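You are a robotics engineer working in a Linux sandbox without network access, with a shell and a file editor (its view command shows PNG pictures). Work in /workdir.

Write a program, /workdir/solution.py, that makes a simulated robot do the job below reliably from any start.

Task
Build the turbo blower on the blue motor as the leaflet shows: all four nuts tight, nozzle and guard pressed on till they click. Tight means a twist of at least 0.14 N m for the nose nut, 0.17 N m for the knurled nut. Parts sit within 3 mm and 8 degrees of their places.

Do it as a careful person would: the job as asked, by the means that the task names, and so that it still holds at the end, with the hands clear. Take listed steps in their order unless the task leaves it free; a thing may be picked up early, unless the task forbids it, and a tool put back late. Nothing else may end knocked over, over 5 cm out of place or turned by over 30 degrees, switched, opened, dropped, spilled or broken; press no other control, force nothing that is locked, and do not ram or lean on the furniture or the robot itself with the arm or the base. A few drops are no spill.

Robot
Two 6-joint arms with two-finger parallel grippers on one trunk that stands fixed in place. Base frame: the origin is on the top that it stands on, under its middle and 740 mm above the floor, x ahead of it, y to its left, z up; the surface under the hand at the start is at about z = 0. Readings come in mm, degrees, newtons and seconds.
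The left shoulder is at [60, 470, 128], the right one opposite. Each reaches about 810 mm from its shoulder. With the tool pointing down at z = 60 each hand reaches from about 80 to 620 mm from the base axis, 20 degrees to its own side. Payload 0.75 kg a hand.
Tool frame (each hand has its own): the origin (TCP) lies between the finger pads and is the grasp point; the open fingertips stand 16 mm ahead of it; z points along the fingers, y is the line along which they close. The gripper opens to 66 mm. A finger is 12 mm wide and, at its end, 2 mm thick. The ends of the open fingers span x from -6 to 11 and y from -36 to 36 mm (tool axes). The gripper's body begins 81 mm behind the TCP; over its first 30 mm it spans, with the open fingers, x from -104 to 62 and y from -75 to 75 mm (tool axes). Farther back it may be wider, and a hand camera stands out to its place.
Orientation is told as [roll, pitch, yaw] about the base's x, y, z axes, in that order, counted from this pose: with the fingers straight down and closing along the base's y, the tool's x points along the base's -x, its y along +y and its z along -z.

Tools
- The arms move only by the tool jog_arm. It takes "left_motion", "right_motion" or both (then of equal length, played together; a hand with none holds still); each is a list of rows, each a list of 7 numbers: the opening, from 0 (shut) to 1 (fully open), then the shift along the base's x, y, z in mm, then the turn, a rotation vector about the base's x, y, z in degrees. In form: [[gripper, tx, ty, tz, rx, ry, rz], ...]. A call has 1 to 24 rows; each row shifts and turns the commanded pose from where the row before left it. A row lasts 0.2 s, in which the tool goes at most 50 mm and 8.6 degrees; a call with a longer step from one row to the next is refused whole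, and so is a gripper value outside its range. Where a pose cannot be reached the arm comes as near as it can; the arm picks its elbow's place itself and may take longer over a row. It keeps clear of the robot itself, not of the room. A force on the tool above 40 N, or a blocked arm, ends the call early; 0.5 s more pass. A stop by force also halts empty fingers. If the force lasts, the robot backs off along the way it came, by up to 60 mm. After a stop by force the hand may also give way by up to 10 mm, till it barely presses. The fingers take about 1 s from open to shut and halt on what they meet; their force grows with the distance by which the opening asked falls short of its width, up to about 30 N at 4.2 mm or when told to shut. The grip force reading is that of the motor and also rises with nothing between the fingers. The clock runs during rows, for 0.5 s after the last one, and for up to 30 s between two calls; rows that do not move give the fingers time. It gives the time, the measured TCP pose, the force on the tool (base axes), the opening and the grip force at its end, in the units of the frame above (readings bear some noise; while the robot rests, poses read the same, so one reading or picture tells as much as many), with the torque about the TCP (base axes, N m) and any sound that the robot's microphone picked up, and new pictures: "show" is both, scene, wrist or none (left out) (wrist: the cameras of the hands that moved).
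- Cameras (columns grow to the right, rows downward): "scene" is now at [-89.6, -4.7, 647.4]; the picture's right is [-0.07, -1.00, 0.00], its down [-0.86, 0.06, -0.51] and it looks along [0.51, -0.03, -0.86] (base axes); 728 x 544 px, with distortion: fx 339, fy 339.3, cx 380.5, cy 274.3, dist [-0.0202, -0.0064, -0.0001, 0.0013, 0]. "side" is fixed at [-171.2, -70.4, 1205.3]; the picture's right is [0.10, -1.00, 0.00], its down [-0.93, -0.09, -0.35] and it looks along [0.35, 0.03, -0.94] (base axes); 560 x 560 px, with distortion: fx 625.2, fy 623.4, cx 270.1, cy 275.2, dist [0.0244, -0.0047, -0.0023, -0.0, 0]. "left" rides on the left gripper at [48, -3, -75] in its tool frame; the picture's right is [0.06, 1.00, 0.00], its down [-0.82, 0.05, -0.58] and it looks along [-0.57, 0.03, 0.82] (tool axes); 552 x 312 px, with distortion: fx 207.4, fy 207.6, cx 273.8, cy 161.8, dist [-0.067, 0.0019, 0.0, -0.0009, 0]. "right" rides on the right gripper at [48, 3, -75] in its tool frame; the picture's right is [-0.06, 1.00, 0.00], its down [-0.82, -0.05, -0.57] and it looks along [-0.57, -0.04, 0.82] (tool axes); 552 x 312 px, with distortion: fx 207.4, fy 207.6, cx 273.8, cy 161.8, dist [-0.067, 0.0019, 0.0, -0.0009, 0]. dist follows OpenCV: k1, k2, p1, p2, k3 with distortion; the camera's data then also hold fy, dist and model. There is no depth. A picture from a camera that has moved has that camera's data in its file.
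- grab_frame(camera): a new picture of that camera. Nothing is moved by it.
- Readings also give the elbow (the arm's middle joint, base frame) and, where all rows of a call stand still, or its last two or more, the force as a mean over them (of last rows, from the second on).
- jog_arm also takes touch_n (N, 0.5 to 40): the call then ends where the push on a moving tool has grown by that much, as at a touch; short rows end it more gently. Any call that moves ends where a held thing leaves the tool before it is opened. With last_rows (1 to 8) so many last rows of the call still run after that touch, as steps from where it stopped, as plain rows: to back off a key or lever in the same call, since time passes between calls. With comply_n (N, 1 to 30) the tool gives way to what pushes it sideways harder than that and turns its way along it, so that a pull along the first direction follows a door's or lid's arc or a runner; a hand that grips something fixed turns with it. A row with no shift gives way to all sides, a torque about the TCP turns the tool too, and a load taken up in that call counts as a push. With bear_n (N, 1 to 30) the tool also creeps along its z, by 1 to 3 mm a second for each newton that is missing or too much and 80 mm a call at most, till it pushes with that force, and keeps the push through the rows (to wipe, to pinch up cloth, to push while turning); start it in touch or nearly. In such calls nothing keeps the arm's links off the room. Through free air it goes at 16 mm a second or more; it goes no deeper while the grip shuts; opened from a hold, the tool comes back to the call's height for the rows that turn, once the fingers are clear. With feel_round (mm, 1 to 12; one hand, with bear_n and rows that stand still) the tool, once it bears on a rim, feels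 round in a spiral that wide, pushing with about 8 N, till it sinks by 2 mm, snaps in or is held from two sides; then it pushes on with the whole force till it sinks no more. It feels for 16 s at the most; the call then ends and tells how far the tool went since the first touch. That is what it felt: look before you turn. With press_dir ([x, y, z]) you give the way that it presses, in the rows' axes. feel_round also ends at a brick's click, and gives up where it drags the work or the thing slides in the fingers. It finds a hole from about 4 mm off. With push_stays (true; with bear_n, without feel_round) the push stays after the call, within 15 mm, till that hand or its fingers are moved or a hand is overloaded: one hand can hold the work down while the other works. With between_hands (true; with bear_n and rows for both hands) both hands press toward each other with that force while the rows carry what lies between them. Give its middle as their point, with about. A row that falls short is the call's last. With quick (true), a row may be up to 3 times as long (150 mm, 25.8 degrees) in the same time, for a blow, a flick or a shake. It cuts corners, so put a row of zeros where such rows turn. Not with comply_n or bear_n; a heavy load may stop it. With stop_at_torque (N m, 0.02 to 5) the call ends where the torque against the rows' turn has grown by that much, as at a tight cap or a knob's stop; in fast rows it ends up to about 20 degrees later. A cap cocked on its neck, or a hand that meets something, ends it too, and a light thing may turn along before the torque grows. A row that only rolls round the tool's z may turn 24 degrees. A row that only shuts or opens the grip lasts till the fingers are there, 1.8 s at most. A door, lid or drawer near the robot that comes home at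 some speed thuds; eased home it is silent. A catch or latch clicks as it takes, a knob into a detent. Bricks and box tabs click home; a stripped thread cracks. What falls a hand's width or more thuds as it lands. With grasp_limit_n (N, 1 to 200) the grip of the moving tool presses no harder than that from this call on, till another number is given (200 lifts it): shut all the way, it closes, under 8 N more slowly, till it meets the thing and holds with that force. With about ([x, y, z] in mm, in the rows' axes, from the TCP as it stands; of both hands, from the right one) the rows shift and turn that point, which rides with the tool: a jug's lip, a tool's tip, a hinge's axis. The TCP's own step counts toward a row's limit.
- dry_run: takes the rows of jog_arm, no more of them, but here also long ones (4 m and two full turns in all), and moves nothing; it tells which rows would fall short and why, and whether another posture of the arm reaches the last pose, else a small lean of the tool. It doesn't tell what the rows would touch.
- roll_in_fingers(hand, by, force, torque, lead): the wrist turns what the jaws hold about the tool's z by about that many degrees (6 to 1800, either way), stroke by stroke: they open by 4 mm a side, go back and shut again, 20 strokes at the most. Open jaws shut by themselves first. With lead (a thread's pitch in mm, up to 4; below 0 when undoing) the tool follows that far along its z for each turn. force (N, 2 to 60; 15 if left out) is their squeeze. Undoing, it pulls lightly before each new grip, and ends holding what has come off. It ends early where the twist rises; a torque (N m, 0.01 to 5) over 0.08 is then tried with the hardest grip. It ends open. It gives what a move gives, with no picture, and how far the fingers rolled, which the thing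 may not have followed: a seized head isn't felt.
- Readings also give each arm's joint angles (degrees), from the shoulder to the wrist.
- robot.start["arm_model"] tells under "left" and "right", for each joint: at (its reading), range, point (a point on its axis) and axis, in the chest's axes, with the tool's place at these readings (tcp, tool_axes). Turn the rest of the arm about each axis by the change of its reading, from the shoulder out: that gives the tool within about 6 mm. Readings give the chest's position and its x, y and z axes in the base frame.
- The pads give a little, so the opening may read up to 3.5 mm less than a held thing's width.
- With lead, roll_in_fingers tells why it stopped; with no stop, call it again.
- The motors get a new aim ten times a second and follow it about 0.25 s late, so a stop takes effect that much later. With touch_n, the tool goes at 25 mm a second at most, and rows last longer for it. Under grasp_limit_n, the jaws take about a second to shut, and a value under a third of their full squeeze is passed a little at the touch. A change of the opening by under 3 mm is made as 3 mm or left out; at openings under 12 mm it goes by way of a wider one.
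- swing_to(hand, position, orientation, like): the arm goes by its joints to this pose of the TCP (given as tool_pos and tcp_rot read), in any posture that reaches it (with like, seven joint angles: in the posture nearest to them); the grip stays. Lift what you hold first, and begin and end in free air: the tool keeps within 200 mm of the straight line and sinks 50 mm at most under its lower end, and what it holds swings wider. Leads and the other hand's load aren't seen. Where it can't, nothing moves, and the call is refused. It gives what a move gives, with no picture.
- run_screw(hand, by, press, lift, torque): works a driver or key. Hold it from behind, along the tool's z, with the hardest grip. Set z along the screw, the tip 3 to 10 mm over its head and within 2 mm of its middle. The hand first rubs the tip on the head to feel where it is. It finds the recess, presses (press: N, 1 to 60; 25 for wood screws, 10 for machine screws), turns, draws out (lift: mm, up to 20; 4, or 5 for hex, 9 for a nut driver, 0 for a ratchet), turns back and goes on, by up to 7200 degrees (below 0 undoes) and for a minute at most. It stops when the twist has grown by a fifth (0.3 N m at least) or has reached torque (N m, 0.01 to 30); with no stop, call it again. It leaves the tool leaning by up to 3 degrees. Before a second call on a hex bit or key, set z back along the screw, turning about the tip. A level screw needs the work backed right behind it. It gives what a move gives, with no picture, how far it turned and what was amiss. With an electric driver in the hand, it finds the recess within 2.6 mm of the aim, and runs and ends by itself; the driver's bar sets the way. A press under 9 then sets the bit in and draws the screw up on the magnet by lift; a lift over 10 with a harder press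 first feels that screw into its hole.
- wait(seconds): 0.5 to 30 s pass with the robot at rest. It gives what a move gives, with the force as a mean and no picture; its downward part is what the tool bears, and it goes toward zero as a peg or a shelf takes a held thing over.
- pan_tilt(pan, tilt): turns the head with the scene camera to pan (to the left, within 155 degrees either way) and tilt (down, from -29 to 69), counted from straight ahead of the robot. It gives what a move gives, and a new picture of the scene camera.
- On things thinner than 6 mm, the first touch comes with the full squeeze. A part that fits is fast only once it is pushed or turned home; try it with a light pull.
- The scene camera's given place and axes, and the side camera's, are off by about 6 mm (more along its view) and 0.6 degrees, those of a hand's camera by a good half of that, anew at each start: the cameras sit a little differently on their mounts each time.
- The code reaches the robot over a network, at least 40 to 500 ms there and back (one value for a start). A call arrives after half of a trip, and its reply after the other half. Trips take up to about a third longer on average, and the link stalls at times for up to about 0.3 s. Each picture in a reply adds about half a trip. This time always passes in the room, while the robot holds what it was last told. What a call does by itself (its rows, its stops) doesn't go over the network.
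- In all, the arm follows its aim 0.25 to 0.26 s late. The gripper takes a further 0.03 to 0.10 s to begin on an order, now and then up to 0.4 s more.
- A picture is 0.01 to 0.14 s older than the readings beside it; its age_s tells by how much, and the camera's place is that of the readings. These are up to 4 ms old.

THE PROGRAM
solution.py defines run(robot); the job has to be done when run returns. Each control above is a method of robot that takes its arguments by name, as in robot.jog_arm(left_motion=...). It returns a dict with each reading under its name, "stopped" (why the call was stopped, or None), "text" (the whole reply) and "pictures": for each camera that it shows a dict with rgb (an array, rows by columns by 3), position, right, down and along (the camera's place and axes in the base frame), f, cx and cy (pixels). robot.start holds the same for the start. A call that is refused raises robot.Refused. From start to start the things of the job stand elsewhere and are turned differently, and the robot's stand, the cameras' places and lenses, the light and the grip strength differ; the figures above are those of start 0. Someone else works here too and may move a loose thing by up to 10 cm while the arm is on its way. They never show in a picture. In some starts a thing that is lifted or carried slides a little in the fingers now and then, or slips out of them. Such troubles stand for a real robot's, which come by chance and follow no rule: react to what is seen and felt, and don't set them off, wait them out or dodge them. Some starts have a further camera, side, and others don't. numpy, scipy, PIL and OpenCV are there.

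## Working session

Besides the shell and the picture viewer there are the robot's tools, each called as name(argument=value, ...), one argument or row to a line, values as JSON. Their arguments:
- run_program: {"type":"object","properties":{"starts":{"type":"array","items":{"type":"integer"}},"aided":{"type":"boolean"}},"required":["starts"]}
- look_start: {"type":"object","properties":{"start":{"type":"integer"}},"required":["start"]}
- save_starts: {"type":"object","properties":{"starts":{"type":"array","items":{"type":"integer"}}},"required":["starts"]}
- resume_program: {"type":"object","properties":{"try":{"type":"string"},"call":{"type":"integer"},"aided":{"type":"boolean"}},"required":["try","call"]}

Start 0 reads:
time_s: 0.0
left_tool_pos: [259.0, 131.3, 326.9]
left_tcp_rot: [0.5, 0.3, 0.1]
left_contact_force: [-1.0, 0.1, -0.4]
left_torque: [-0.01, -0.01, 0.0]
left_gripper_width: 66.1
left_grip_force: 0.0
left_joint angles: [59.6, 11.6, 0.0, 55.6, 0.0, 113.5, 59.6]
left_elbow: [120.1, 367.9, 410.0]
right_tool_pos: [280.7, -74.8, 298.0]
right_tcp_rot: [-0.6, 0.3, 0.1]
right_contact_force: [-0.2, 0.3, -0.1]
right_torque: [0.05, 0.01, -0.02]
right_gripper_width: 66.1
right_grip_force: 0.1
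right_joint angles: [60.8, 25.2, 0.0, 40.5, 0.0, 115.0, 60.7]
right_elbow: [148.8, -311.1, 374.1]
chest position: [-0.0, 0.0, 128.1]
chest axes: [[1.0, 0.0004, 0.0], [-0.0004, 1.0, 0.0], [0.0, 0.0, 1.0]]
head pan, tilt: [-3.8, 59.2]
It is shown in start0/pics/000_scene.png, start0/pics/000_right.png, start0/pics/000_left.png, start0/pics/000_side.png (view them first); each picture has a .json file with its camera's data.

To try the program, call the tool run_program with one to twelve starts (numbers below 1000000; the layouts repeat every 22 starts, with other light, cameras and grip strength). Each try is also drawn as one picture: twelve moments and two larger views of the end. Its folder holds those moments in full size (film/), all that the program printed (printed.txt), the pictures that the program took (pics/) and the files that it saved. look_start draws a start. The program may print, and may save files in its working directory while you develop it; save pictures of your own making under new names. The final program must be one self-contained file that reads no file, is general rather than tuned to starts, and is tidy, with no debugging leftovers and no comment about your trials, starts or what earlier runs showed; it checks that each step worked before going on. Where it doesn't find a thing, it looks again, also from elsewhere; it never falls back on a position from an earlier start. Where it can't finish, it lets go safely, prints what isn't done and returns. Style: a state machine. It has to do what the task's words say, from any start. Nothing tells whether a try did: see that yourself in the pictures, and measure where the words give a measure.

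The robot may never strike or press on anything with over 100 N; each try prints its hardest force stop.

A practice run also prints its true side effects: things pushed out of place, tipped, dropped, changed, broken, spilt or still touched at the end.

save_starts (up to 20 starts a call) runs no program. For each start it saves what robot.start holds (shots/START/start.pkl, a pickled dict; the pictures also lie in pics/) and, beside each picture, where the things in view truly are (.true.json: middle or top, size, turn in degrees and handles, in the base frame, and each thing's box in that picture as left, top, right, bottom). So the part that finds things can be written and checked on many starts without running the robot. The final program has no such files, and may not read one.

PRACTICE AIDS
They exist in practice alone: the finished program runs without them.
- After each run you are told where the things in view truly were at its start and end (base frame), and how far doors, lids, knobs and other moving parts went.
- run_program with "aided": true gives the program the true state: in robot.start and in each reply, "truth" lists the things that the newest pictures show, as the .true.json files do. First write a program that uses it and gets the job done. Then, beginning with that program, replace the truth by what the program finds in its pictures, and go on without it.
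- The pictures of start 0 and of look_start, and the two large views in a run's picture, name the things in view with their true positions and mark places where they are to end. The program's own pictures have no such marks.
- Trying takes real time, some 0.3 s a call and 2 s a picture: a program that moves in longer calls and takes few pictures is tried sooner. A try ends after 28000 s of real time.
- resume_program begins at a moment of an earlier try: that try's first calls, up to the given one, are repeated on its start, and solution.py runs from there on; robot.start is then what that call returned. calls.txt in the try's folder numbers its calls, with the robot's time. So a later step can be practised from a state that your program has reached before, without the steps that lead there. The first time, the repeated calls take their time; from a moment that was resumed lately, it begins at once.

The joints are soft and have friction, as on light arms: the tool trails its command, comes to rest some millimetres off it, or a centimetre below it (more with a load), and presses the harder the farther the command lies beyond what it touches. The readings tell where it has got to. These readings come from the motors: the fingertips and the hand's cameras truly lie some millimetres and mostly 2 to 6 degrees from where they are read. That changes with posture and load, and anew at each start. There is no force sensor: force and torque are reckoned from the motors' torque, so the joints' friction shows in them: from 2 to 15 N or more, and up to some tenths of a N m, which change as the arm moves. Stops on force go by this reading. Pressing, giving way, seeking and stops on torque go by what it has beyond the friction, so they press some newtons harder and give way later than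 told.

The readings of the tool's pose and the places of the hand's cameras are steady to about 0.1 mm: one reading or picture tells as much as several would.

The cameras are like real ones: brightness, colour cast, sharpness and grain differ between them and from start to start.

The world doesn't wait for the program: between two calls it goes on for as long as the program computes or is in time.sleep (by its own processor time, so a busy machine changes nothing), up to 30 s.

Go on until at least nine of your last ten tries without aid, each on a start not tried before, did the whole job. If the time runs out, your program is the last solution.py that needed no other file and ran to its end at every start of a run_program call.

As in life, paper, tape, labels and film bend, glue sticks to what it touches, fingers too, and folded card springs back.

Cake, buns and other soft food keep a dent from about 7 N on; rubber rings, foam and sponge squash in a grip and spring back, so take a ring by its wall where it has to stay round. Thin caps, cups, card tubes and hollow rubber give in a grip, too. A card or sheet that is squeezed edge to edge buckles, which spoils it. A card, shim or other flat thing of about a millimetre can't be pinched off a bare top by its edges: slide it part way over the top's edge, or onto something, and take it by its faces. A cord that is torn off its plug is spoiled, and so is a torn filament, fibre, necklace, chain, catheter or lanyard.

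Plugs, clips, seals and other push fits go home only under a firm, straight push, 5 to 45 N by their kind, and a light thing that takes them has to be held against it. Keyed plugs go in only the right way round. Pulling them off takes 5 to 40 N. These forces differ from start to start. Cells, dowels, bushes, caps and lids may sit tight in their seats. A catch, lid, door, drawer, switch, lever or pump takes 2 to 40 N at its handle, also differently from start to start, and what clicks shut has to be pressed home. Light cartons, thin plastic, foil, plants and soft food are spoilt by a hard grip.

```bash
cd /workdir; ls -laR . | head -60; cat start0/pics/*.json; nproc; free -g; python3 -V; pip list 2>/dev/null
```

```text
.:
total 16
drwxr-xr-x  4 agent agent 4096 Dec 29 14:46 .
drwxr-xr-x 22 root  root  4096 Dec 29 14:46 ..
drwxr-xr-x  2 agent agent 4096 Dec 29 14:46 pics
drwxr-xr-x  3 agent agent 4096 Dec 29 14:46 start0

./pics:
total 8
drwxr-xr-x 2 agent agent 4096 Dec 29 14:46 .
drwxr-xr-x 4 agent agent 4096 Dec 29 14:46 ..

./start0:
total 12
drwxr-xr-x 3 agent agent 4096 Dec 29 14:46 .
drwxr-xr-x 4 agent agent 4096 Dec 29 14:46 ..
drwxr-xr-x 2 agent agent 4096 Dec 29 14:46 pics

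./start0/pics:
total 1612
drwxr-xr-x 2 agent agent   4096 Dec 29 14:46 .
drwxr-xr-x 3 agent agent   4096 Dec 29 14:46 ..
-rw-r--r-- 1 agent agent    270 Jan  1  1970 000_left.json
-rw-r--r-- 1 agent agent 275161 Jan  1  1970 000_left.png
-rw-r--r-- 1 agent agent    271 Jan  1  1970 000_right.json
-rw-r--r-- 1 agent agent 235351 Jan  1  1970 000_right.png
-rw-r--r-- 1 agent agent    275 Jan  1  1970 000_scene.json
-rw-r--r-- 1 agent agent 589121 Jan  1  1970 000_scene.png
-rw-r--r-- 1 agent agent    273 Jan  1  1970 000_side.json
-rw-r--r-- 1 agent agent 519394 Jan  1  1970 000_side.png
{"position": [211.6, 127.6, 401.5], "right": [-0.0592, 0.9982, 0.0103], "down": [0.8193, 0.0427, 0.5718], "along": [0.5703, 0.0423, -0.8204], "f": 207.4, "cx": 273.8, "cy": 161.8, "fy": 207.6, "dist": [-0.067, 0.0019, 0.0, -0.0009, 0], "model": "radial", "age_s": 0.085}{"position": [232.8, -71.6, 372.9], "right": [0.0605, 0.9981, -0.0101], "down": [0.8198, -0.0439, 0.571], "along": [0.5695, -0.0429, -0.8209], "f": 207.4, "cx": 273.8, "cy": 161.8, "fy": 207.6, "dist": [-0.067, 0.0019, 0.0, -0.0009, 0], "model": "radial", "age_s": 0.085}{"position": [-89.6, -4.7, 647.4], "right": [-0.0656, -0.9978, 0.0], "down": [-0.8573, 0.0564, -0.5118], "along": [0.5107, -0.0336, -0.8591], "f": 339.0, "cx": 380.5, "cy": 274.3, "fy": 339.3, "dist": [-0.0202, -0.0064, -0.0001, 0.0013, 0], "model": "radial", "age_s": 0.094}{"position": [-171.2, -70.4, 1205.3], "right": [0.0963, -0.9953, 0.0], "down": [-0.9326, -0.0903, -0.3494], "along": [0.3478, 0.0337, -0.937], "f": 625.2, "cx": 270.1, "cy": 275.2, "fy": 623.4, "dist": [0.0244, -0.0047, -0.0023, -0.0, 0], "model": "radial", "age_s": 0.089}2
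               total        used        free      shared  buff/cache   available
Mem:               3           0           3           0           0           3
Swap:              0           0           0
Python 3.13.15
```

View /workdir/start0/pics/000_scene.png

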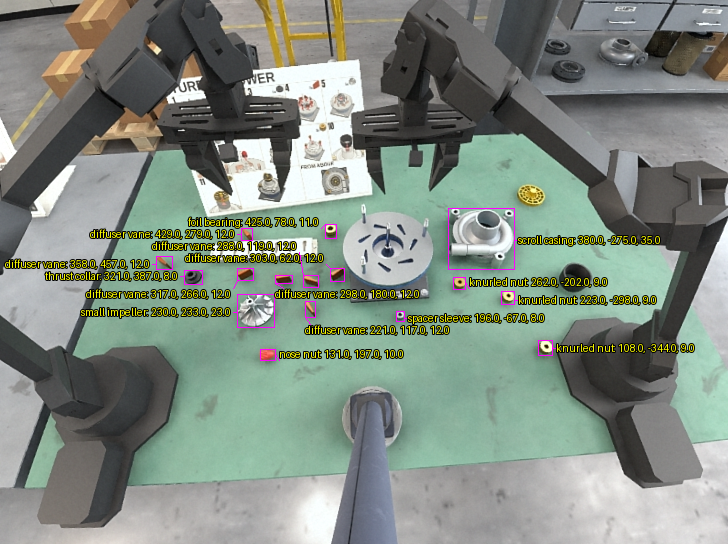

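View /workdir/start0/pics/000_right.png

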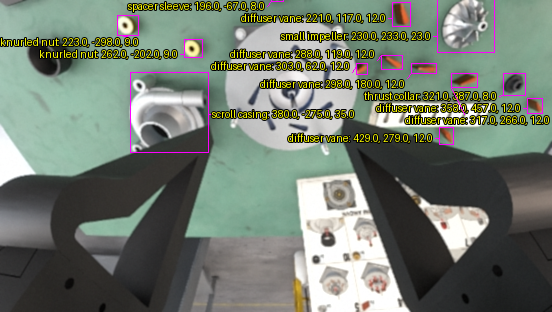

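View /workdir/start0/pics/000_left.png

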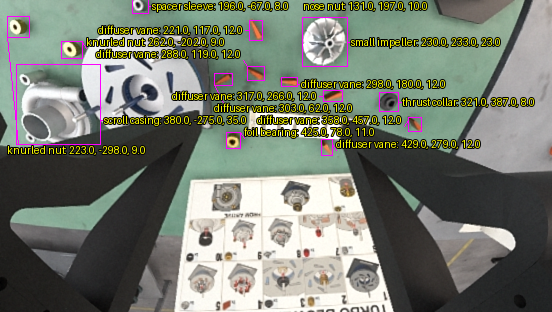

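View /workdir/start0/pics/000_side.png

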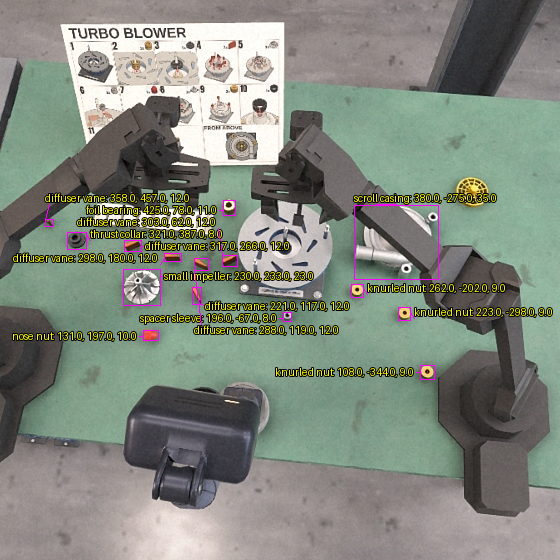

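save_starts(
  starts=[0,1,2,3,4,5,6,7,8,9,10,11,12,13,14,15,16,17,18,19],
)

```text
shots/0: start.pkl, pics/000_scene.true.json, pics/000_right.true.json, pics/000_left.true.json, pics/000_side.true.json
shots/1: start.pkl, pics/000_scene.true.json, pics/000_right.true.json, pics/000_left.true.json, pics/000_side.true.json
shots/2: start.pkl, pics/000_scene.true.json, pics/000_right.true.json, pics/000_left.true.json, pics/000_side.true.json
shots/3: start.pkl, pics/000_scene.true.json, pics/000_right.true.json, pics/000_left.true.json, pics/000_side.true.json
shots/4: start.pkl, pics/000_scene.true.json, pics/000_right.true.json, pics/000_left.true.json, pics/000_side.true.json
shots/5: start.pkl, pics/000_scene.true.json, pics/000_right.true.json, pics/000_left.true.json, pics/000_side.true.json
shots/6: start.pkl, pics/000_scene.true.json, pics/000_right.true.json, pics/000_left.true.json, pics/000_side.true.json
shots/7: start.pkl, pics/000_scene.true.json, pics/000_right.true.json, pics/000_left.true.json, pics/000_side.true.json
shots/8: start.pkl, pics/000_scene.true.json, pics/000_right.true.json, pics/000_left.true.json, pics/000_side.true.json
shots/9: start.pkl, pics/000_scene.true.json, pics/000_right.true.json, pics/000_left.true.json, pics/000_side.true.json
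shots/10: start.pkl, pics/000_scene.true.json, pics/000_right.true.json, pics/000_left.true.json, pics/000_side.true.json
shots/11: start.pkl, pics/000_scene.true.json, pics/000_right.true.json, pics/000_left.true.json, pics/000_side.true.json
shots/12: start.pkl, pics/000_scene.true.json, pics/000_right.true.json, pics/000_left.true.json, pics/000_side.true.json
shots/13: start.pkl, pics/000_scene.true.json, pics/000_right.true.json, pics/000_left.true.json, pics/000_side.true.json
shots/14: start.pkl, pics/000_scene.true.json, pics/000_right.true.json, pics/000_left.true.json, pics/000_side.true.json
shots/15: start.pkl, pics/000_scene.true.json, pics/000_right.true.json, pics/000_left.true.json, pics/000_side.true.json
shots/16: start.pkl, pics/000_scene.true.json, pics/000_right.true.json, pics/000_left.true.json, pics/000_side.true.json
shots/17: start.pkl, pics/000_scene.true.json, pics/000_right.true.json, pics/000_left.true.json, pics/000_side.true.json
shots/18: start.pkl, pics/000_scene.true.json, pics/000_right.true.json, pics/000_left.true.json, pics/000_side.true.json
shots/19: start.pkl, pics/000_scene.true.json, pics/000_right.true.json, pics/000_left.true.json, pics/000_side.true.json
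```

```bash
cd /workdir; python3 -c "
import numpy, scipy, PIL, cv2
print(numpy.__version__, scipy.__version__, PIL.__version__, cv2.__version__)"; python3 -c "import torch" ; python3 -c "import sklearn"; python3 -c "import matplotlib"; which gcc g++ cc; ls shots shots/0 shots/0/pics; df -h /workdir
```

```text
2.3.5 1.16.1 12.3.0 4.12.0
shots:
0
1
10
11
12
13
14
15
16
17
18
19
2
3
4
5
6
7
8
9

shots/0:
pics
start.pkl

shots/0/pics:
000_left.json
000_left.png
000_left.true.json
000_right.json
000_right.png
000_right.true.json
000_scene.json
000_scene.png
000_scene.true.json
000_side.json
000_side.png
000_side.true.json
Filesystem      Size  Used Avail Use% Mounted on
/dev/vda        252G  1.4G   80G   2% /Traceback (most recent call last):
  File "<string>", line 1, in <module>
    import torch
ModuleNotFoundError: No module named 'torch'
Traceback (most recent call last):
  File "<string>", line 1, in <module>
    import sklearn
ModuleNotFoundError: No module named 'sklearn'
Traceback (most recent call last):
  File "<string>", line 1, in <module>
    import matplotlib
ModuleNotFoundError: No module named 'matplotlib'
which: no gcc in (/usr/local/sbin:/usr/local/bin:/usr/sbin:/usr/bin:/sbin:/bin)
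which: no g++ in (/usr/local/sbin:/usr/local/bin:/usr/sbin:/usr/bin:/sbin:/bin)
which: no cc in (/usr/local/sbin:/usr/local/bin:/usr/sbin:/usr/bin:/sbin:/bin)
```

```bash
cd /workdir; cat shots/0/pics/000_scene.true.json | python3 -m json.tool --compact | head -c 6000; echo; python3 -c "
import pickle
d=pickle.load(open('shots/0/start.pkl','rb'))
for k,v in d.items():
    if k=='pictures':
        for c,p in v.items(): print(c,{a:(b if a!='rgb' else b.shape) for a,b in p.items()})
    else: print(k,':',v)
"
```

```text
{"time_s":0.0,"things":[{"name":"foil bearing","centre":[425.0,78.0,11.0],"size":[26.0,26.0,22.0],"yaw":-8.0,"tilt":0,"foot_top_z":[0.0,22.0],"box":[325,224,336,238]},{"name":"thrust collar","centre":[321.0,387.0,8.0],"size":[36.0,36.0,16.0],"yaw":58.0,"tilt":0,"foot_top_z":[0.0,16.0],"box":[184,270,202,284]},{"name":"small impeller","centre":[230.0,233.0,23.0],"size":[72.0,72.0,45.0],"yaw":158.0,"tilt":0,"foot_top_z":[0.0,45.0],"handles":[[230.0,233.0,39.0]],"box":[237,294,274,327]},{"name":"spacer sleeve","centre":[196.0,-67.0,8.0],"size":[16.0,16.0,15.0],"yaw":-18.0,"tilt":0,"foot_top_z":[0.0,15.0],"box":[396,311,404,321]},{"name":"diffuser vane","centre":[303.0,62.0,12.0],"size":[30.0,9.0,24.0],"yaw":120.0,"tilt":0,"foot_top_z":[0.0,24.0],"box":[330,268,344,281]},{"name":"diffuser vane","centre":[298.0,180.0,12.0],"size":[30.0,9.0,24.0],"yaw":89.0,"tilt":0,"foot_top_z":[0.0,24.0],"box":[275,275,292,283]},{"name":"diffuser vane","centre":[221.0,117.0,12.0],"size":[30.0,9.0,24.0],"yaw":32.0,"tilt":0,"foot_top_z":[0.0,24.0],"box":[305,301,315,317]},{"name":"diffuser vane","centre":[358.0,457.0,12.0],"size":[30.0,9.0,24.0],"yaw":52.0,"tilt":0,"foot_top_z":[0.0,24.0],"box":[156,256,172,269]},{"name":"diffuser vane","centre":[317.0,266.0,12.0],"size":[30.0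,9.0,24.0],"yaw":115.0,"tilt":0,"foot_top_z":[0.0,24.0],"box":[237,268,253,280]},{"name":"diffuser vane","centre":[288.0,119.0,12.0],"size":[30.0,9.0,24.0],"yaw":63.0,"tilt":0,"foot_top_z":[0.0,24.0],"box":[303,275,318,287]},{"name":"diffuser vane","centre":[429.0,279.0,12.0],"size":[30.0,9.0,24.0],"yaw":-137.0,"tilt":0,"foot_top_z":[0.0,24.0],"box":[241,228,252,240]},{"name":"scroll casing","centre":[380.0,-275.0,35.0],"size":[157.0,160.0,70.0],"yaw":177.0,"tilt":0,"foot_top_z":[0.0,70.0],"handles":[[388.0,-279.0,55.0]],"box":[448,208,514,269]},{"name":"nose nut","centre":[131.0,197.0,10.0],"size":[20.0,20.0,26.0],"yaw":-84.0,"tilt":90,"foot_top_z":[0.0,20.0],"box":[260,349,275,360]},{"name":"knurled nut","centre":[223.0,-298.0,9.0],"size":[24.0,24.0,18.0],"yaw":-41.0,"tilt":0,"foot_top_z":[0.0,18.0],"box":[501,291,514,304]},{"name":"knurled nut","centre":[262.0,-202.0,9.0],"size":[24.0,24.0,18.0],"yaw":-178.0,"tilt":0,"foot_top_z":[0.0,18.0],"box":[453,277,465,289]},{"name":"knurled nut","centre":[108.0,-344.0,9.0],"size":[24.0,24.0,18.0],"yaw":106.0,"tilt":0,"foot_top_z":[0.0,18.0],"box":[538,340,552,355]}]}

stopped : None
text : time_s: 0.0
left_tool_pos: [259.0, 131.3, 326.9]
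left_tcp_rot: [0.5, 0.3, 0.1]
left_contact_force: [-1.0, 0.1, -0.4]
left_torque: [-0.01, -0.01, 0.0]
left_gripper_width: 66.1
left_grip_force: 0.0
left_joint angles: [59.6, 11.6, 0.0, 55.6, 0.0, 113.5, 59.6]
left_elbow: [120.1, 367.9, 410.0]
right_tool_pos: [280.7, -74.8, 298.0]
right_tcp_rot: [-0.6, 0.3, 0.1]
right_contact_force: [-0.2, 0.3, -0.1]
right_torque: [0.05, 0.01, -0.02]
right_gripper_width: 66.1
right_grip_force: 0.1
right_joint angles: [60.8, 25.2, 0.0, 40.5, 0.0, 115.0, 60.7]
right_elbow: [148.8, -311.1, 374.1]
chest position: [-0.0, 0.0, 128.1]
chest axes: [[1.0, 0.0004, 0.0], [-0.0004, 1.0, 0.0], [0.0, 0.0, 1.0]]
head pan, tilt: [-3.8, 59.2]
time_s : 0.0
left_tool_pos : [259.0, 131.3, 326.9]
left_tcp_rot : [0.5, 0.3, 0.1]
left_contact_force : [-1.0, 0.1, -0.4]
left_torque : [-0.01, -0.01, 0.0]
left_gripper_width : 66.1
left_grip_force : 0.0
left_joint angles : [59.6, 11.6, 0.0, 55.6, 0.0, 113.5, 59.6]
left_elbow : [120.1, 367.9, 410.0]
right_tool_pos : [280.7, -74.8, 298.0]
right_tcp_rot : [-0.6, 0.3, 0.1]
right_contact_force : [-0.2, 0.3, -0.1]
right_torque : [0.05, 0.01, -0.02]
right_gripper_width : 66.1
right_grip_force : 0.1
right_joint angles : [60.8, 25.2, 0.0, 40.5, 0.0, 115.0, 60.7]
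right_elbow : [148.8, -311.1, 374.1]
chest position : [-0.0, 0.0, 128.1]
chest axes : [[1.0, 0.0004, 0.0], [-0.0004, 1.0, 0.0], [0.0, 0.0, 1.0]]
head pan, tilt : [-3.8, 59.2]
scene {'position': array([-89.6,  -4.7, 647.4]), 'right': array([-0.0656, -0.9978,  0.    ]), 'down': array([-0.8573,  0.0564, -0.5118]), 'along': array([ 0.5107, -0.0336, -0.8591]), 'f': 339.0, 'cx': 380.5, 'cy': 274.3, 'fy': 339.3, 'dist': array([-0.0202, -0.0064, -0.0001,  0.0013,  0.    ]), 'model': 'radial', 'age_s': 0.094, 'rgb': (544, 728, 3)}
right {'position': array([232.8, -71.6, 372.9]), 'right': array([ 0.0605,  0.9981, -0.0101]), 'down': array([ 0.8198, -0.0439,  0.571 ]), 'along': array([ 0.5695, -0.0429, -0.8209]), 'f': 207.4, 'cx': 273.8, 'cy': 161.8, 'fy': 207.6, 'dist': array([-0.067 ,  0.0019,  0.    , -0.0009,  0.    ]), 'model': 'radial', 'age_s': 0.085, 'rgb': (312, 552, 3)}
left {'position': array([211.6, 127.6, 401.5]), 'right': array([-0.0592,  0.9982,  0.0103]), 'down': array([0.8193, 0.0427, 0.5718]), 'along': array([ 0.5703,  0.0423, -0.8204]), 'f': 207.4, 'cx': 273.8, 'cy': 161.8, 'fy': 207.6, 'dist': array([-0.067 ,  0.0019,  0.    , -0.0009,  0.    ]), 'model': 'radial', 'age_s': 0.085, 'rgb': (312, 552, 3)}
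side {'position': array([-171.2,  -70.4, 1205.3]), 'right': array([ 0.0963, -0.9953,  0.    ]), 'down': array([-0.9326, -0.0903, -0.3494]), 'along': array([ 0.3478,  0.0337, -0.937 ]), 'f': 625.2, 'cx': 270.1, 'cy': 275.2, 'fy': 623.4, 'dist': array([ 0.0244, -0.0047, -0.0023, -0.    ,  0.    ]), 'model': 'radial', 'age_s': 0.089, 'rgb': (560, 560, 3)}
arm_model : {'left': {'at': [59.58, 11.57, 0.0, 55.57, 0.01, 113.46, 59.57], 'range': [[-175.0, 175.0], [-104.0, 70.0], [0.0, 0.0], [2.0, 178.0], [-175.0, 175.0], [-105.0, 126.0], [-175.0, 175.0]], 'point': [[60.0, 470.0, -48.0], [60.0, 470.0, 0.0], [60.0, 470.0, 0.0], [120.0, 367.8, 282.0], [213.3, 208.9, 359.7], [260.0, 129.4, 398.5], [259.4, 130.4, 293.8]], 'axis': [[0.0, 0.0, -1.0], [0.8623, 0.5064, 0.0], [0.0, 0.0, 0.0], [0.8623, 0.5064, 0.0], [-0.4666, 0.7946, -0.3885], [0.8623, 0.5063, -0.0002], [0.0054, -0.0089, 0.9999]], 'slides': [False, False, False, False, False, False, False], 'tcp': [259.0, 131.2, 198.8], 'tool_axes': [[-1.0, -0.0007, 0.0046], [-0.0006, 1.0, 0.0089], [-0.0046, 0.0089, -1.0]]}, 'right': {'at': [60.8, 25.18, 0.0, 40.51, 0.03, 115.04, 60.72], 'range': [[-175.0, 175.0], [-104.0, 70.0], [0.0, 0.0], [2.0, 178.0], [-175.0, 175.0], [-105.0, 126.0], [-175.0, 175.0]], 'point': [[60.0, -470.0, -48.0], [60.0, -470.0, 0.0], [60.0, -470.0, 0.0], [148.6, -311.5, 246.2], [237.5, -152.4, 328.5], [281.9, -72.9, 369.7], [281.2, -74.0, 265.0]], 'axis': [[0.0, 0.0, 1.0], [-0.8729, 0.4878, 0.0], [0.0, 0.0, 0.0], [-0.8729, 0.4878, 0.0], [0.4446, 0.7955, 0.4117], [-0.873, 0.4877, 0.0004], [-0.0066, -0.0108, -0.9999]], 'slides': [False, False, False, False, False, False, False], 'tcp': [280.7, -75.0, 170.0], 'tool_axes': [[-1.0, -0.0008, 0.0058], [-0.0009, 0.9999, -0.0108], [-0.0058, -0.0108, -0.9999]]}}
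```

save_starts(
  starts=[20,21,22,23,24,25,26,27,28,29,30,31,32,33,34,35,36,37,38,39],
)

```text
shots/20: start.pkl, pics/000_scene.true.json, pics/000_right.true.json, pics/000_left.true.json, pics/000_side.true.json
shots/21: start.pkl, pics/000_scene.true.json, pics/000_right.true.json, pics/000_left.true.json, pics/000_side.true.json
shots/22: start.pkl, pics/000_scene.true.json, pics/000_right.true.json, pics/000_left.true.json, pics/000_side.true.json
shots/23: start.pkl, pics/000_scene.true.json, pics/000_right.true.json, pics/000_left.true.json, pics/000_side.true.json
shots/24: start.pkl, pics/000_scene.true.json, pics/000_right.true.json, pics/000_left.true.json, pics/000_side.true.json
shots/25: start.pkl, pics/000_scene.true.json, pics/000_right.true.json, pics/000_left.true.json, pics/000_side.true.json
shots/26: start.pkl, pics/000_scene.true.json, pics/000_right.true.json, pics/000_left.true.json, pics/000_side.true.json
shots/27: start.pkl, pics/000_scene.true.json, pics/000_right.true.json, pics/000_left.true.json, pics/000_side.true.json
shots/28: start.pkl, pics/000_scene.true.json, pics/000_right.true.json, pics/000_left.true.json, pics/000_side.true.json
shots/29: start.pkl, pics/000_scene.true.json, pics/000_right.true.json, pics/000_left.true.json, pics/000_side.true.json
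shots/30: start.pkl, pics/000_scene.true.json, pics/000_right.true.json, pics/000_left.true.json, pics/000_side.true.json
shots/31: start.pkl, pics/000_scene.true.json, pics/000_right.true.json, pics/000_left.true.json, pics/000_side.true.json
shots/32: start.pkl, pics/000_scene.true.json, pics/000_right.true.json, pics/000_left.true.json, pics/000_side.true.json
shots/33: start.pkl, pics/000_scene.true.json, pics/000_right.true.json, pics/000_left.true.json, pics/000_side.true.json
shots/34: start.pkl, pics/000_scene.true.json, pics/000_right.true.json, pics/000_left.true.json, pics/000_side.true.json
shots/35: start.pkl, pics/000_scene.true.json, pics/000_right.true.json, pics/000_left.true.json, pics/000_side.true.json
shots/36: start.pkl, pics/000_scene.true.json, pics/000_right.true.json, pics/000_left.true.json, pics/000_side.true.json
shots/37: start.pkl, pics/000_scene.true.json, pics/000_right.true.json, pics/000_left.true.json, pics/000_side.true.json
shots/38: start.pkl, pics/000_scene.true.json, pics/000_right.true.json, pics/000_left.true.json, pics/000_side.true.json
shots/39: start.pkl, pics/000_scene.true.json, pics/000_right.true.json, pics/000_left.true.json, pics/000_side.true.json
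```

```bash
cd /workdir; mkdir -p v; cat > u.py <<'E'
import pickle, json, numpy as np, cv2, glob, os
from PIL import Image
def load(s): return pickle.load(open(f'/workdir/shots/{s}/start.pkl','rb'))
def truth(s):
    T={}
    for f in glob.glob(f'/workdir/shots/{s}/pics/*.true.json'):
        for t in json.load(open(f))['things']:
            T[(t['name'],tuple(t['centre']))]=t
    return list(T.values())
def save(name,im): Image.fromarray(np.ascontiguousarray(im).astype(np.uint8)).save('/workdir/v/'+name+'.png')
def up(im,k): return cv2.resize(im,None,fx=k,fy=k,interpolation=cv2.INTER_CUBIC)
def grid(ims,n):
    h=max(i.shape[0] for i in ims); w=max(i.shape[1] for i in ims)
    r=(len(ims)+n-1)//n
    G=np.zeros((h*r,w*n,3),np.uint8)
    for k,i in enumerate(ims):
        G[k//n*h:k//n*h+i.shape[0],k%n*w:k%n*w+i.shape[1]]=i
    return G
E
python3 -c "
from u import *
for s in range(40):
    d=load(s); T=truth(s)
    from collections import Counter
    print(s,list(d['pictures']),d['pictures']['scene']['rgb'].shape,round(d['pictures']['scene']['f']),d['pictures']['left']['rgb'].shape,round(d['pictures']['left']['f']),d['head pan, tilt'],d['chest position'],d['arm_model']['left']['point'][1],dict(Counter(t['name'] for t in T)))
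for k in range(0,24,6):
    save(f'g{k}',grid([load(s)['pictures']['scene']['rgb'] for s in range(k,k+6)],3))
"
```

```text
0 ['scene', 'right', 'left', 'side'] (544, 728, 3) 339 (312, 552, 3) 207 [-3.8, 59.2] [-0.0, 0.0, 128.1] [60.0, 470.0, 0.0] {'foil bearing': 1, 'thrust collar': 1, 'small impeller': 1, 'spacer sleeve': 1, 'diffuser vane': 7, 'scroll casing': 1, 'nose nut': 1, 'knurled nut': 3}
1 ['scene', 'right', 'left', 'side'] (544, 728, 3) 410 (312, 552, 3) 207 [-7.5, 61.7] [-0.1, 0.1, 128.1] [60.0, 470.0, 0.0] {'foil bearing': 1, 'thrust collar': 1, 'small impeller': 1, 'spacer sleeve': 1, 'diffuser vane': 7, 'scroll casing': 1, 'nose nut': 1, 'knurled nut': 3}
2 ['scene', 'right', 'left', 'side'] (544, 728, 3) 413 (312, 552, 3) 207 [8.3, 66.9] [0.1, 0.1, 127.9] [60.0, 470.0, 0.0] {'foil bearing': 1, 'thrust collar': 1, 'small impeller': 1, 'spacer sleeve': 1, 'diffuser vane': 7, 'scroll casing': 1, 'nose nut': 1, 'knurled nut': 3}
3 ['scene', 'right', 'left', 'side'] (544, 728, 3) 402 (312, 552, 3) 207 [5.2, 62.7] [0.0, 0.0, 128.1] [60.0, 470.0, 0.0] {'foil bearing': 1, 'thrust collar': 1, 'small impeller': 1, 'spacer sleeve': 1, 'diffuser vane': 7, 'scroll casing': 1, 'nose nut': 1, 'knurled nut': 3}
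4 ['scene', 'right', 'left', 'side'] (544, 728, 3) 331 (312, 552, 3) 207 [-9.4, 53.4] [0.0, 0.1, 128.0] [60.0, 470.0, 0.0] {'foil bearing': 1, 'thrust collar': 1, 'small impeller': 1, 'spacer sleeve': 1, 'diffuser vane': 7, 'scroll casing': 1, 'nose nut': 1, 'knurled nut': 3}
5 ['scene', 'right', 'left', 'side'] (544, 728, 3) 364 (312, 552, 3) 207 [-1.6, 58.4] [-0.1, -0.1, 128.0] [60.0, 470.0, 0.0] {'foil bearing': 1, 'thrust collar': 1, 'small impeller': 1, 'spacer sleeve': 1, 'diffuser vane': 7, 'scroll casing': 1, 'nose nut': 1, 'knurled nut': 3}
6 ['scene', 'right', 'left', 'side'] (544, 728, 3) 385 (312, 552, 3) 207 [-7.8, 59.2] [0.1, -0.0, 128.0] [60.0, 470.0, 0.0] {'foil bearing': 1, 'thrust collar': 1, 'small impeller': 1, 'spacer sleeve': 1, 'diffuser vane': 7, 'scroll casing': 1, 'nose nut': 1, 'knurled nut': 3}
7 ['scene', 'right', 'left', 'side'] (544, 728, 3) 322 (312, 552, 3) 207 [1.3, 67.3] [-0.2, -0.0, 128.1] [60.0, 470.0, 0.0] {'foil bearing': 1, 'thrust collar': 1, 'small impeller': 1, 'spacer sleeve': 1, 'diffuser vane': 7, 'scroll casing': 1, 'nose nut': 1, 'knurled nut': 3}
8 ['scene', 'right', 'left', 'side'] (544, 728, 3) 376 (312, 552, 3) 207 [-5.1, 59.9] [0.0, 0.1, 128.0] [60.0, 470.0, 0.0] {'foil bearing': 1, 'thrust collar': 1, 'small impeller': 1, 'spacer sleeve': 1, 'diffuser vane': 7, 'scroll casing': 1, 'nose nut': 1, 'knurled nut': 3}
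9 ['scene', 'right', 'left', 'side'] (544, 728, 3) 391 (312, 552, 3) 207 [7.6, 61.3] [0.0, -0.0, 128.0] [60.0, 470.0, 0.0] {'foil bearing': 1, 'thrust collar': 1, 'small impeller': 1, 'spacer sleeve': 1, 'diffuser vane': 7, 'scroll casing': 1, 'nose nut': 1, 'knurled nut': 3}
10 ['scene', 'right', 'left', 'side'] (544, 728, 3) 384 (312, 552, 3) 207 [-11.4, 58.0] [-0.2, 0.1, 128.1] [60.0, 470.0, 0.0] {'foil bearing': 1, 'thrust collar': 1, 'small impeller': 1, 'spacer sleeve': 1, 'diffuser vane': 7, 'scroll casing': 1, 'nose nut': 1, 'knurled nut': 3}
11 ['scene', 'right', 'left', 'side'] (544, 728, 3) 413 (312, 552, 3) 207 [2.2, 59.7] [0.1, -0.0, 127.9] [60.0, 470.0, 0.0] {'foil bearing': 1, 'thrust collar': 1, 'small impeller': 1, 'spacer sleeve': 1, 'diffuser vane': 7, 'scroll casing': 1, 'nose nut': 1, 'knurled nut': 3}
12 ['scene', 'right', 'left', 'side'] (544, 728, 3) 367 (312, 552, 3) 207 [-0.6, 59.3] [0.0, 0.0, 128.1] [60.0, 470.0, 0.0] {'foil bearing': 1, 'thrust collar': 1, 'small impeller': 1, 'spacer sleeve': 1, 'diffuser vane': 7, 'scroll casing': 1, 'nose nut': 1, 'knurled nut': 3}
13 ['scene', 'right', 'left', 'side'] (544, 728, 3) 371 (312, 552, 3) 207 [-3.3, 65.3] [0.0, 0.0, 128.0] [60.0, 470.0, 0.0] {'foil bearing': 1, 'thrust collar': 1, 'small impeller': 1, 'spacer sleeve': 1, 'diffuser vane': 7, 'scroll casing': 1, 'nose nut': 1, 'knurled nut': 3}
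14 ['scene', 'right', 'left', 'side'] (544, 728, 3) 341 (312, 552, 3) 207 [-0.2, 63.6] [0.0, 0.0, 128.0] [60.0, 470.0, 0.0] {'foil bearing': 1, 'thrust collar': 1, 'small impeller': 1, 'spacer sleeve': 1, 'diffuser vane': 7, 'scroll casing': 1, 'nose nut': 1, 'knurled nut': 3}
15 ['scene', 'right', 'left', 'side'] (544, 728, 3) 374 (312, 552, 3) 207 [-6.2, 58.3] [0.1, 0.1, 128.1] [60.0, 470.0, 0.0] {'foil bearing': 1, 'thrust collar': 1, 'small impeller': 1, 'spacer sleeve': 1, 'diffuser vane': 7, 'scroll casing': 1, 'nose nut': 1, 'knurled nut': 3}
16 ['scene', 'right', 'left', 'side'] (544, 728, 3) 396 (312, 552, 3) 207 [0.3, 57.1] [0.1, 0.1, 127.8] [60.0, 470.0, 0.0] {'foil bearing': 1, 'thrust collar': 1, 'small impeller': 1, 'spacer sleeve': 1, 'diffuser vane': 7, 'scroll casing': 1, 'nose nut': 1, 'knurled nut': 3}
17 ['scene', 'right', 'left', 'side'] (544, 728, 3) 353 (312, 552, 3) 207 [-7.9, 66.3] [-0.1, 0.0, 128.0] [60.0, 470.0, 0.0] {'foil bearing': 1, 'thrust collar': 1, 'small impeller': 1, 'spacer sleeve': 1, 'diffuser vane': 7, 'scroll casing': 1, 'nose nut': 1, 'knurled nut': 3}
18 ['scene', 'right', 'left', 'side'] (544, 728, 3) 371 (312, 552, 3) 207 [4.0, 59.2] [0.0, -0.0, 128.1] [60.0, 470.0, 0.0] {'foil bearing': 1, 'thrust collar': 1, 'small impeller': 1, 'spacer sleeve': 1, 'diffuser vane': 7, 'scroll casing': 1, 'nose nut': 1, 'knurled nut': 3}
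19 ['scene', 'right', 'left', 'side'] (544, 728, 3) 344 (312, 552, 3) 207 [4.8, 61.1] [-0.1, 0.2, 128.2] [60.0, 470.0, 0.0] {'foil bearing': 1, 'thrust collar': 1, 'small impeller': 1, 'spacer sleeve': 1, 'diffuser vane': 7, 'scroll casing': 1, 'nose nut': 1, 'knurled nut': 3}
20 ['scene', 'right', 'left', 'side'] (544, 728, 3) 403 (312, 552, 3) 207 [8.5, 61.4] [0.1, -0.1, 128.0] [60.0, 470.0, 0.0] {'foil bearing': 1, 'thrust collar': 1, 'small impeller': 1, 'spacer sleeve': 1, 'diffuser vane': 7, 'scroll casing': 1, 'nose nut': 1, 'knurled nut': 3}
21 ['scene', 'right', 'left', 'side'] (544, 728, 3) 356 (312, 552, 3) 207 [4.8, 59.9] [0.1, 0.1, 128.1] [60.0, 470.0, 0.0] {'foil bearing': 1, 'thrust collar': 1, 'small impeller': 1, 'spacer sleeve': 1, 'diffuser vane': 7, 'scroll casing': 1, 'nose nut': 1, 'knurled nut': 3}
22 ['scene', 'right', 'left', 'side'] (544, 728, 3) 388 (312, 552, 3) 207 [-3.5, 57.8] [0.1, 0.1, 128.0] [60.0, 470.0, 0.0] {'foil bearing': 1, 'thrust collar': 1, 'small impeller': 1, 'spacer sleeve': 1, 'diffuser vane': 7, 'scroll casing': 1, 'nose nut': 1, 'knurled nut': 3}
23 ['scene', 'right', 'left', 'side'] (544, 728, 3) 364 (312, 552, 3) 207 [-6.4, 54.5] [-0.1, 0.2, 128.0] [60.0, 470.0, 0.0] {'foil bearing': 1, 'thrust collar': 1, 'small impeller': 1, 'spacer sleeve': 1, 'diffuser vane': 7, 'scroll casing': 1, 'nose nut': 1, 'knurled nut': 3}
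24 ['scene', 'right', 'left', 'side'] (544, 728, 3) 385 (312, 552, 3) 207 [8.1, 64.4] [0.0, -0.1, 128.1] [60.0, 470.0, 0.0] {'foil bearing': 1, 'thrust collar': 1, 'small impeller': 1, 'spacer sleeve': 1, 'diffuser vane': 7, 'scroll casing': 1, 'nose nut': 1, 'knurled nut': 3}
25 ['scene', 'right', 'left', 'side'] (544, 728, 3) 398 (312, 552, 3) 207 [6.8, 65.4] [0.1, 0.1, 128.0] [60.0, 470.0, 0.0] {'foil bearing': 1, 'thrust collar': 1, 'small impeller': 1, 'spacer sleeve': 1, 'diffuser vane': 7, 'scroll casing': 1, 'nose nut': 1, 'knurled nut': 3}
26 ['scene', 'right', 'left', 'side'] (544, 728, 3) 346 (312, 552, 3) 207 [-7.7, 59.4] [-0.0, 0.0, 128.1] [60.0, 470.0, 0.0] {'foil bearing': 1, 'thrust collar': 1, 'small impeller': 1, 'spacer sleeve': 1, 'diffuser vane': 7, 'scroll casing': 1, 'nose nut': 1, 'knurled nut': 3}
27 ['scene', 'right', 'left', 'side'] (544, 728, 3) 330 (312, 552, 3) 207 [-5.3, 53.4] [0.1, 0.1, 128.1] [60.0, 470.0, 0.0] {'foil bearing': 1, 'thrust collar': 1, 'small impeller': 1, 'spacer sleeve': 1, 'diffuser vane': 7, 'scroll casing': 1, 'nose nut': 1, 'knurled nut': 3}
28 ['scene', 'right', 'left', 'side'] (544, 728, 3) 325 (312, 552, 3) 207 [-13.4, 62.7] [-0.1, 0.0, 128.1] [60.0, 470.0, 0.0] {'foil bearing': 1, 'thrust collar': 1, 'small impeller': 1, 'spacer sleeve': 1, 'diffuser vane': 7, 'scroll casing': 1, 'nose nut': 1, 'knurled nut': 3}
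29 ['scene', 'right', 'left', 'side'] (544, 728, 3) 368 (312, 552, 3) 207 [5.0, 60.2] [-0.1, 0.2, 128.1] [60.0, 470.0, 0.0] {'foil bearing': 1, 'thrust collar': 1, 'small impeller': 1, 'spacer sleeve': 1, 'diffuser vane': 7, 'scroll casing': 1, 'nose nut': 1, 'knurled nut': 3}
30 ['scene', 'right', 'left', 'side'] (544, 728, 3) 341 (312, 552, 3) 207 [-4.5, 59.9] [-0.0, 0.1, 128.0] [60.0, 470.0, 0.0] {'foil bearing': 1, 'thrust collar': 1, 'small impeller': 1, 'spacer sleeve': 1, 'diffuser vane': 7, 'scroll casing': 1, 'nose nut': 1, 'knurled nut': 3}
31 ['scene', 'right', 'left', 'side'] (544, 728, 3) 369 (312, 552, 3) 207 [9.6, 61.6] [-0.1, -0.3, 128.2] [60.0, 470.0, 0.0] {'foil bearing': 1, 'thrust collar': 1, 'small impeller': 1, 'spacer sleeve': 1, 'diffuser vane': 7, 'scroll casing': 1, 'nose nut': 1, 'knurled nut': 3}
32 ['scene', 'right', 'left', 'side'] (544, 728, 3) 403 (312, 552, 3) 207 [-8.6, 59.4] [-0.0, -0.0, 128.1] [60.0, 470.0, 0.0] {'foil bearing': 1, 'thrust collar': 1, 'small impeller': 1, 'spacer sleeve': 1, 'diffuser vane': 7, 'scroll casing': 1, 'nose nut': 1, 'knurled nut': 3}
33 ['scene', 'right', 'left', 'side'] (544, 728, 3) 414 (312, 552, 3) 207 [2.0, 63.8] [0.0, -0.1, 128.1] [60.0, 470.0, 0.0] {'foil bearing': 1, 'thrust collar': 1, 'small impeller': 1, 'spacer sleeve': 1, 'diffuser vane': 7, 'scroll casing': 1, 'nose nut': 1, 'knurled nut': 3}
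34 ['scene', 'right', 'left', 'side'] (544, 728, 3) 323 (312, 552, 3) 207 [0.7, 59.8] [-0.0, -0.1, 128.0] [60.0, 470.0, 0.0] {'foil bearing': 1, 'thrust collar': 1, 'small impeller': 1, 'spacer sleeve': 1, 'diffuser vane': 7, 'scroll casing': 1, 'nose nut': 1, 'knurled nut': 3}
35 ['scene', 'right', 'left', 'side'] (544, 728, 3) 367 (312, 552, 3) 207 [-4.3, 64.9] [-0.0, -0.1, 128.1] [60.0, 470.0, 0.0] {'foil bearing': 1, 'thrust collar': 1, 'small impeller': 1, 'spacer sleeve': 1, 'diffuser vane': 7, 'scroll casing': 1, 'nose nut': 1, 'knurled nut': 3}
36 ['scene', 'right', 'left', 'side'] (544, 728, 3) 388 (312, 552, 3) 207 [3.0, 60.8] [0.1, -0.1, 128.0] [60.0, 470.0, 0.0] {'foil bearing': 1, 'thrust collar': 1, 'small impeller': 1, 'spacer sleeve': 1, 'diffuser vane': 7, 'scroll casing': 1, 'nose nut': 1, 'knurled nut': 3}
37 ['scene', 'right', 'left', 'side'] (544, 728, 3) 349 (312, 552, 3) 207 [-5.7, 58.5] [0.1, 0.0, 128.1] [60.0, 470.0, 0.0] {'foil bearing': 1, 'thrust collar': 1, 'small impeller': 1, 'spacer sleeve': 1, 'diffuser vane': 7, 'scroll casing': 1, 'nose nut': 1, 'knurled nut': 3}
38 ['scene', 'right', 'left', 'side'] (544, 728, 3) 396 (312, 552, 3) 207 [0.9, 59.0] [0.0, -0.0, 128.0] [60.0, 470.0, 0.0] {'foil bearing': 1, 'thrust collar': 1, 'small impeller': 1, 'spacer sleeve': 1, 'diffuser vane': 7, 'scroll casing': 1, 'nose nut': 1, 'knurled nut': 3}
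39 ['scene', 'right', 'left', 'side'] (544, 728, 3) 390 (312, 552, 3) 207 [-10.7, 62.1] [-0.0, -0.1, 128.2] [60.0, 470.0, 0.0] {'foil bearing': 1, 'thrust collar': 1, 'small impeller': 1, 'spacer sleeve': 1, 'diffuser vane': 7, 'scroll casing': 1, 'nose nut': 1, 'knurled nut': 3}
```

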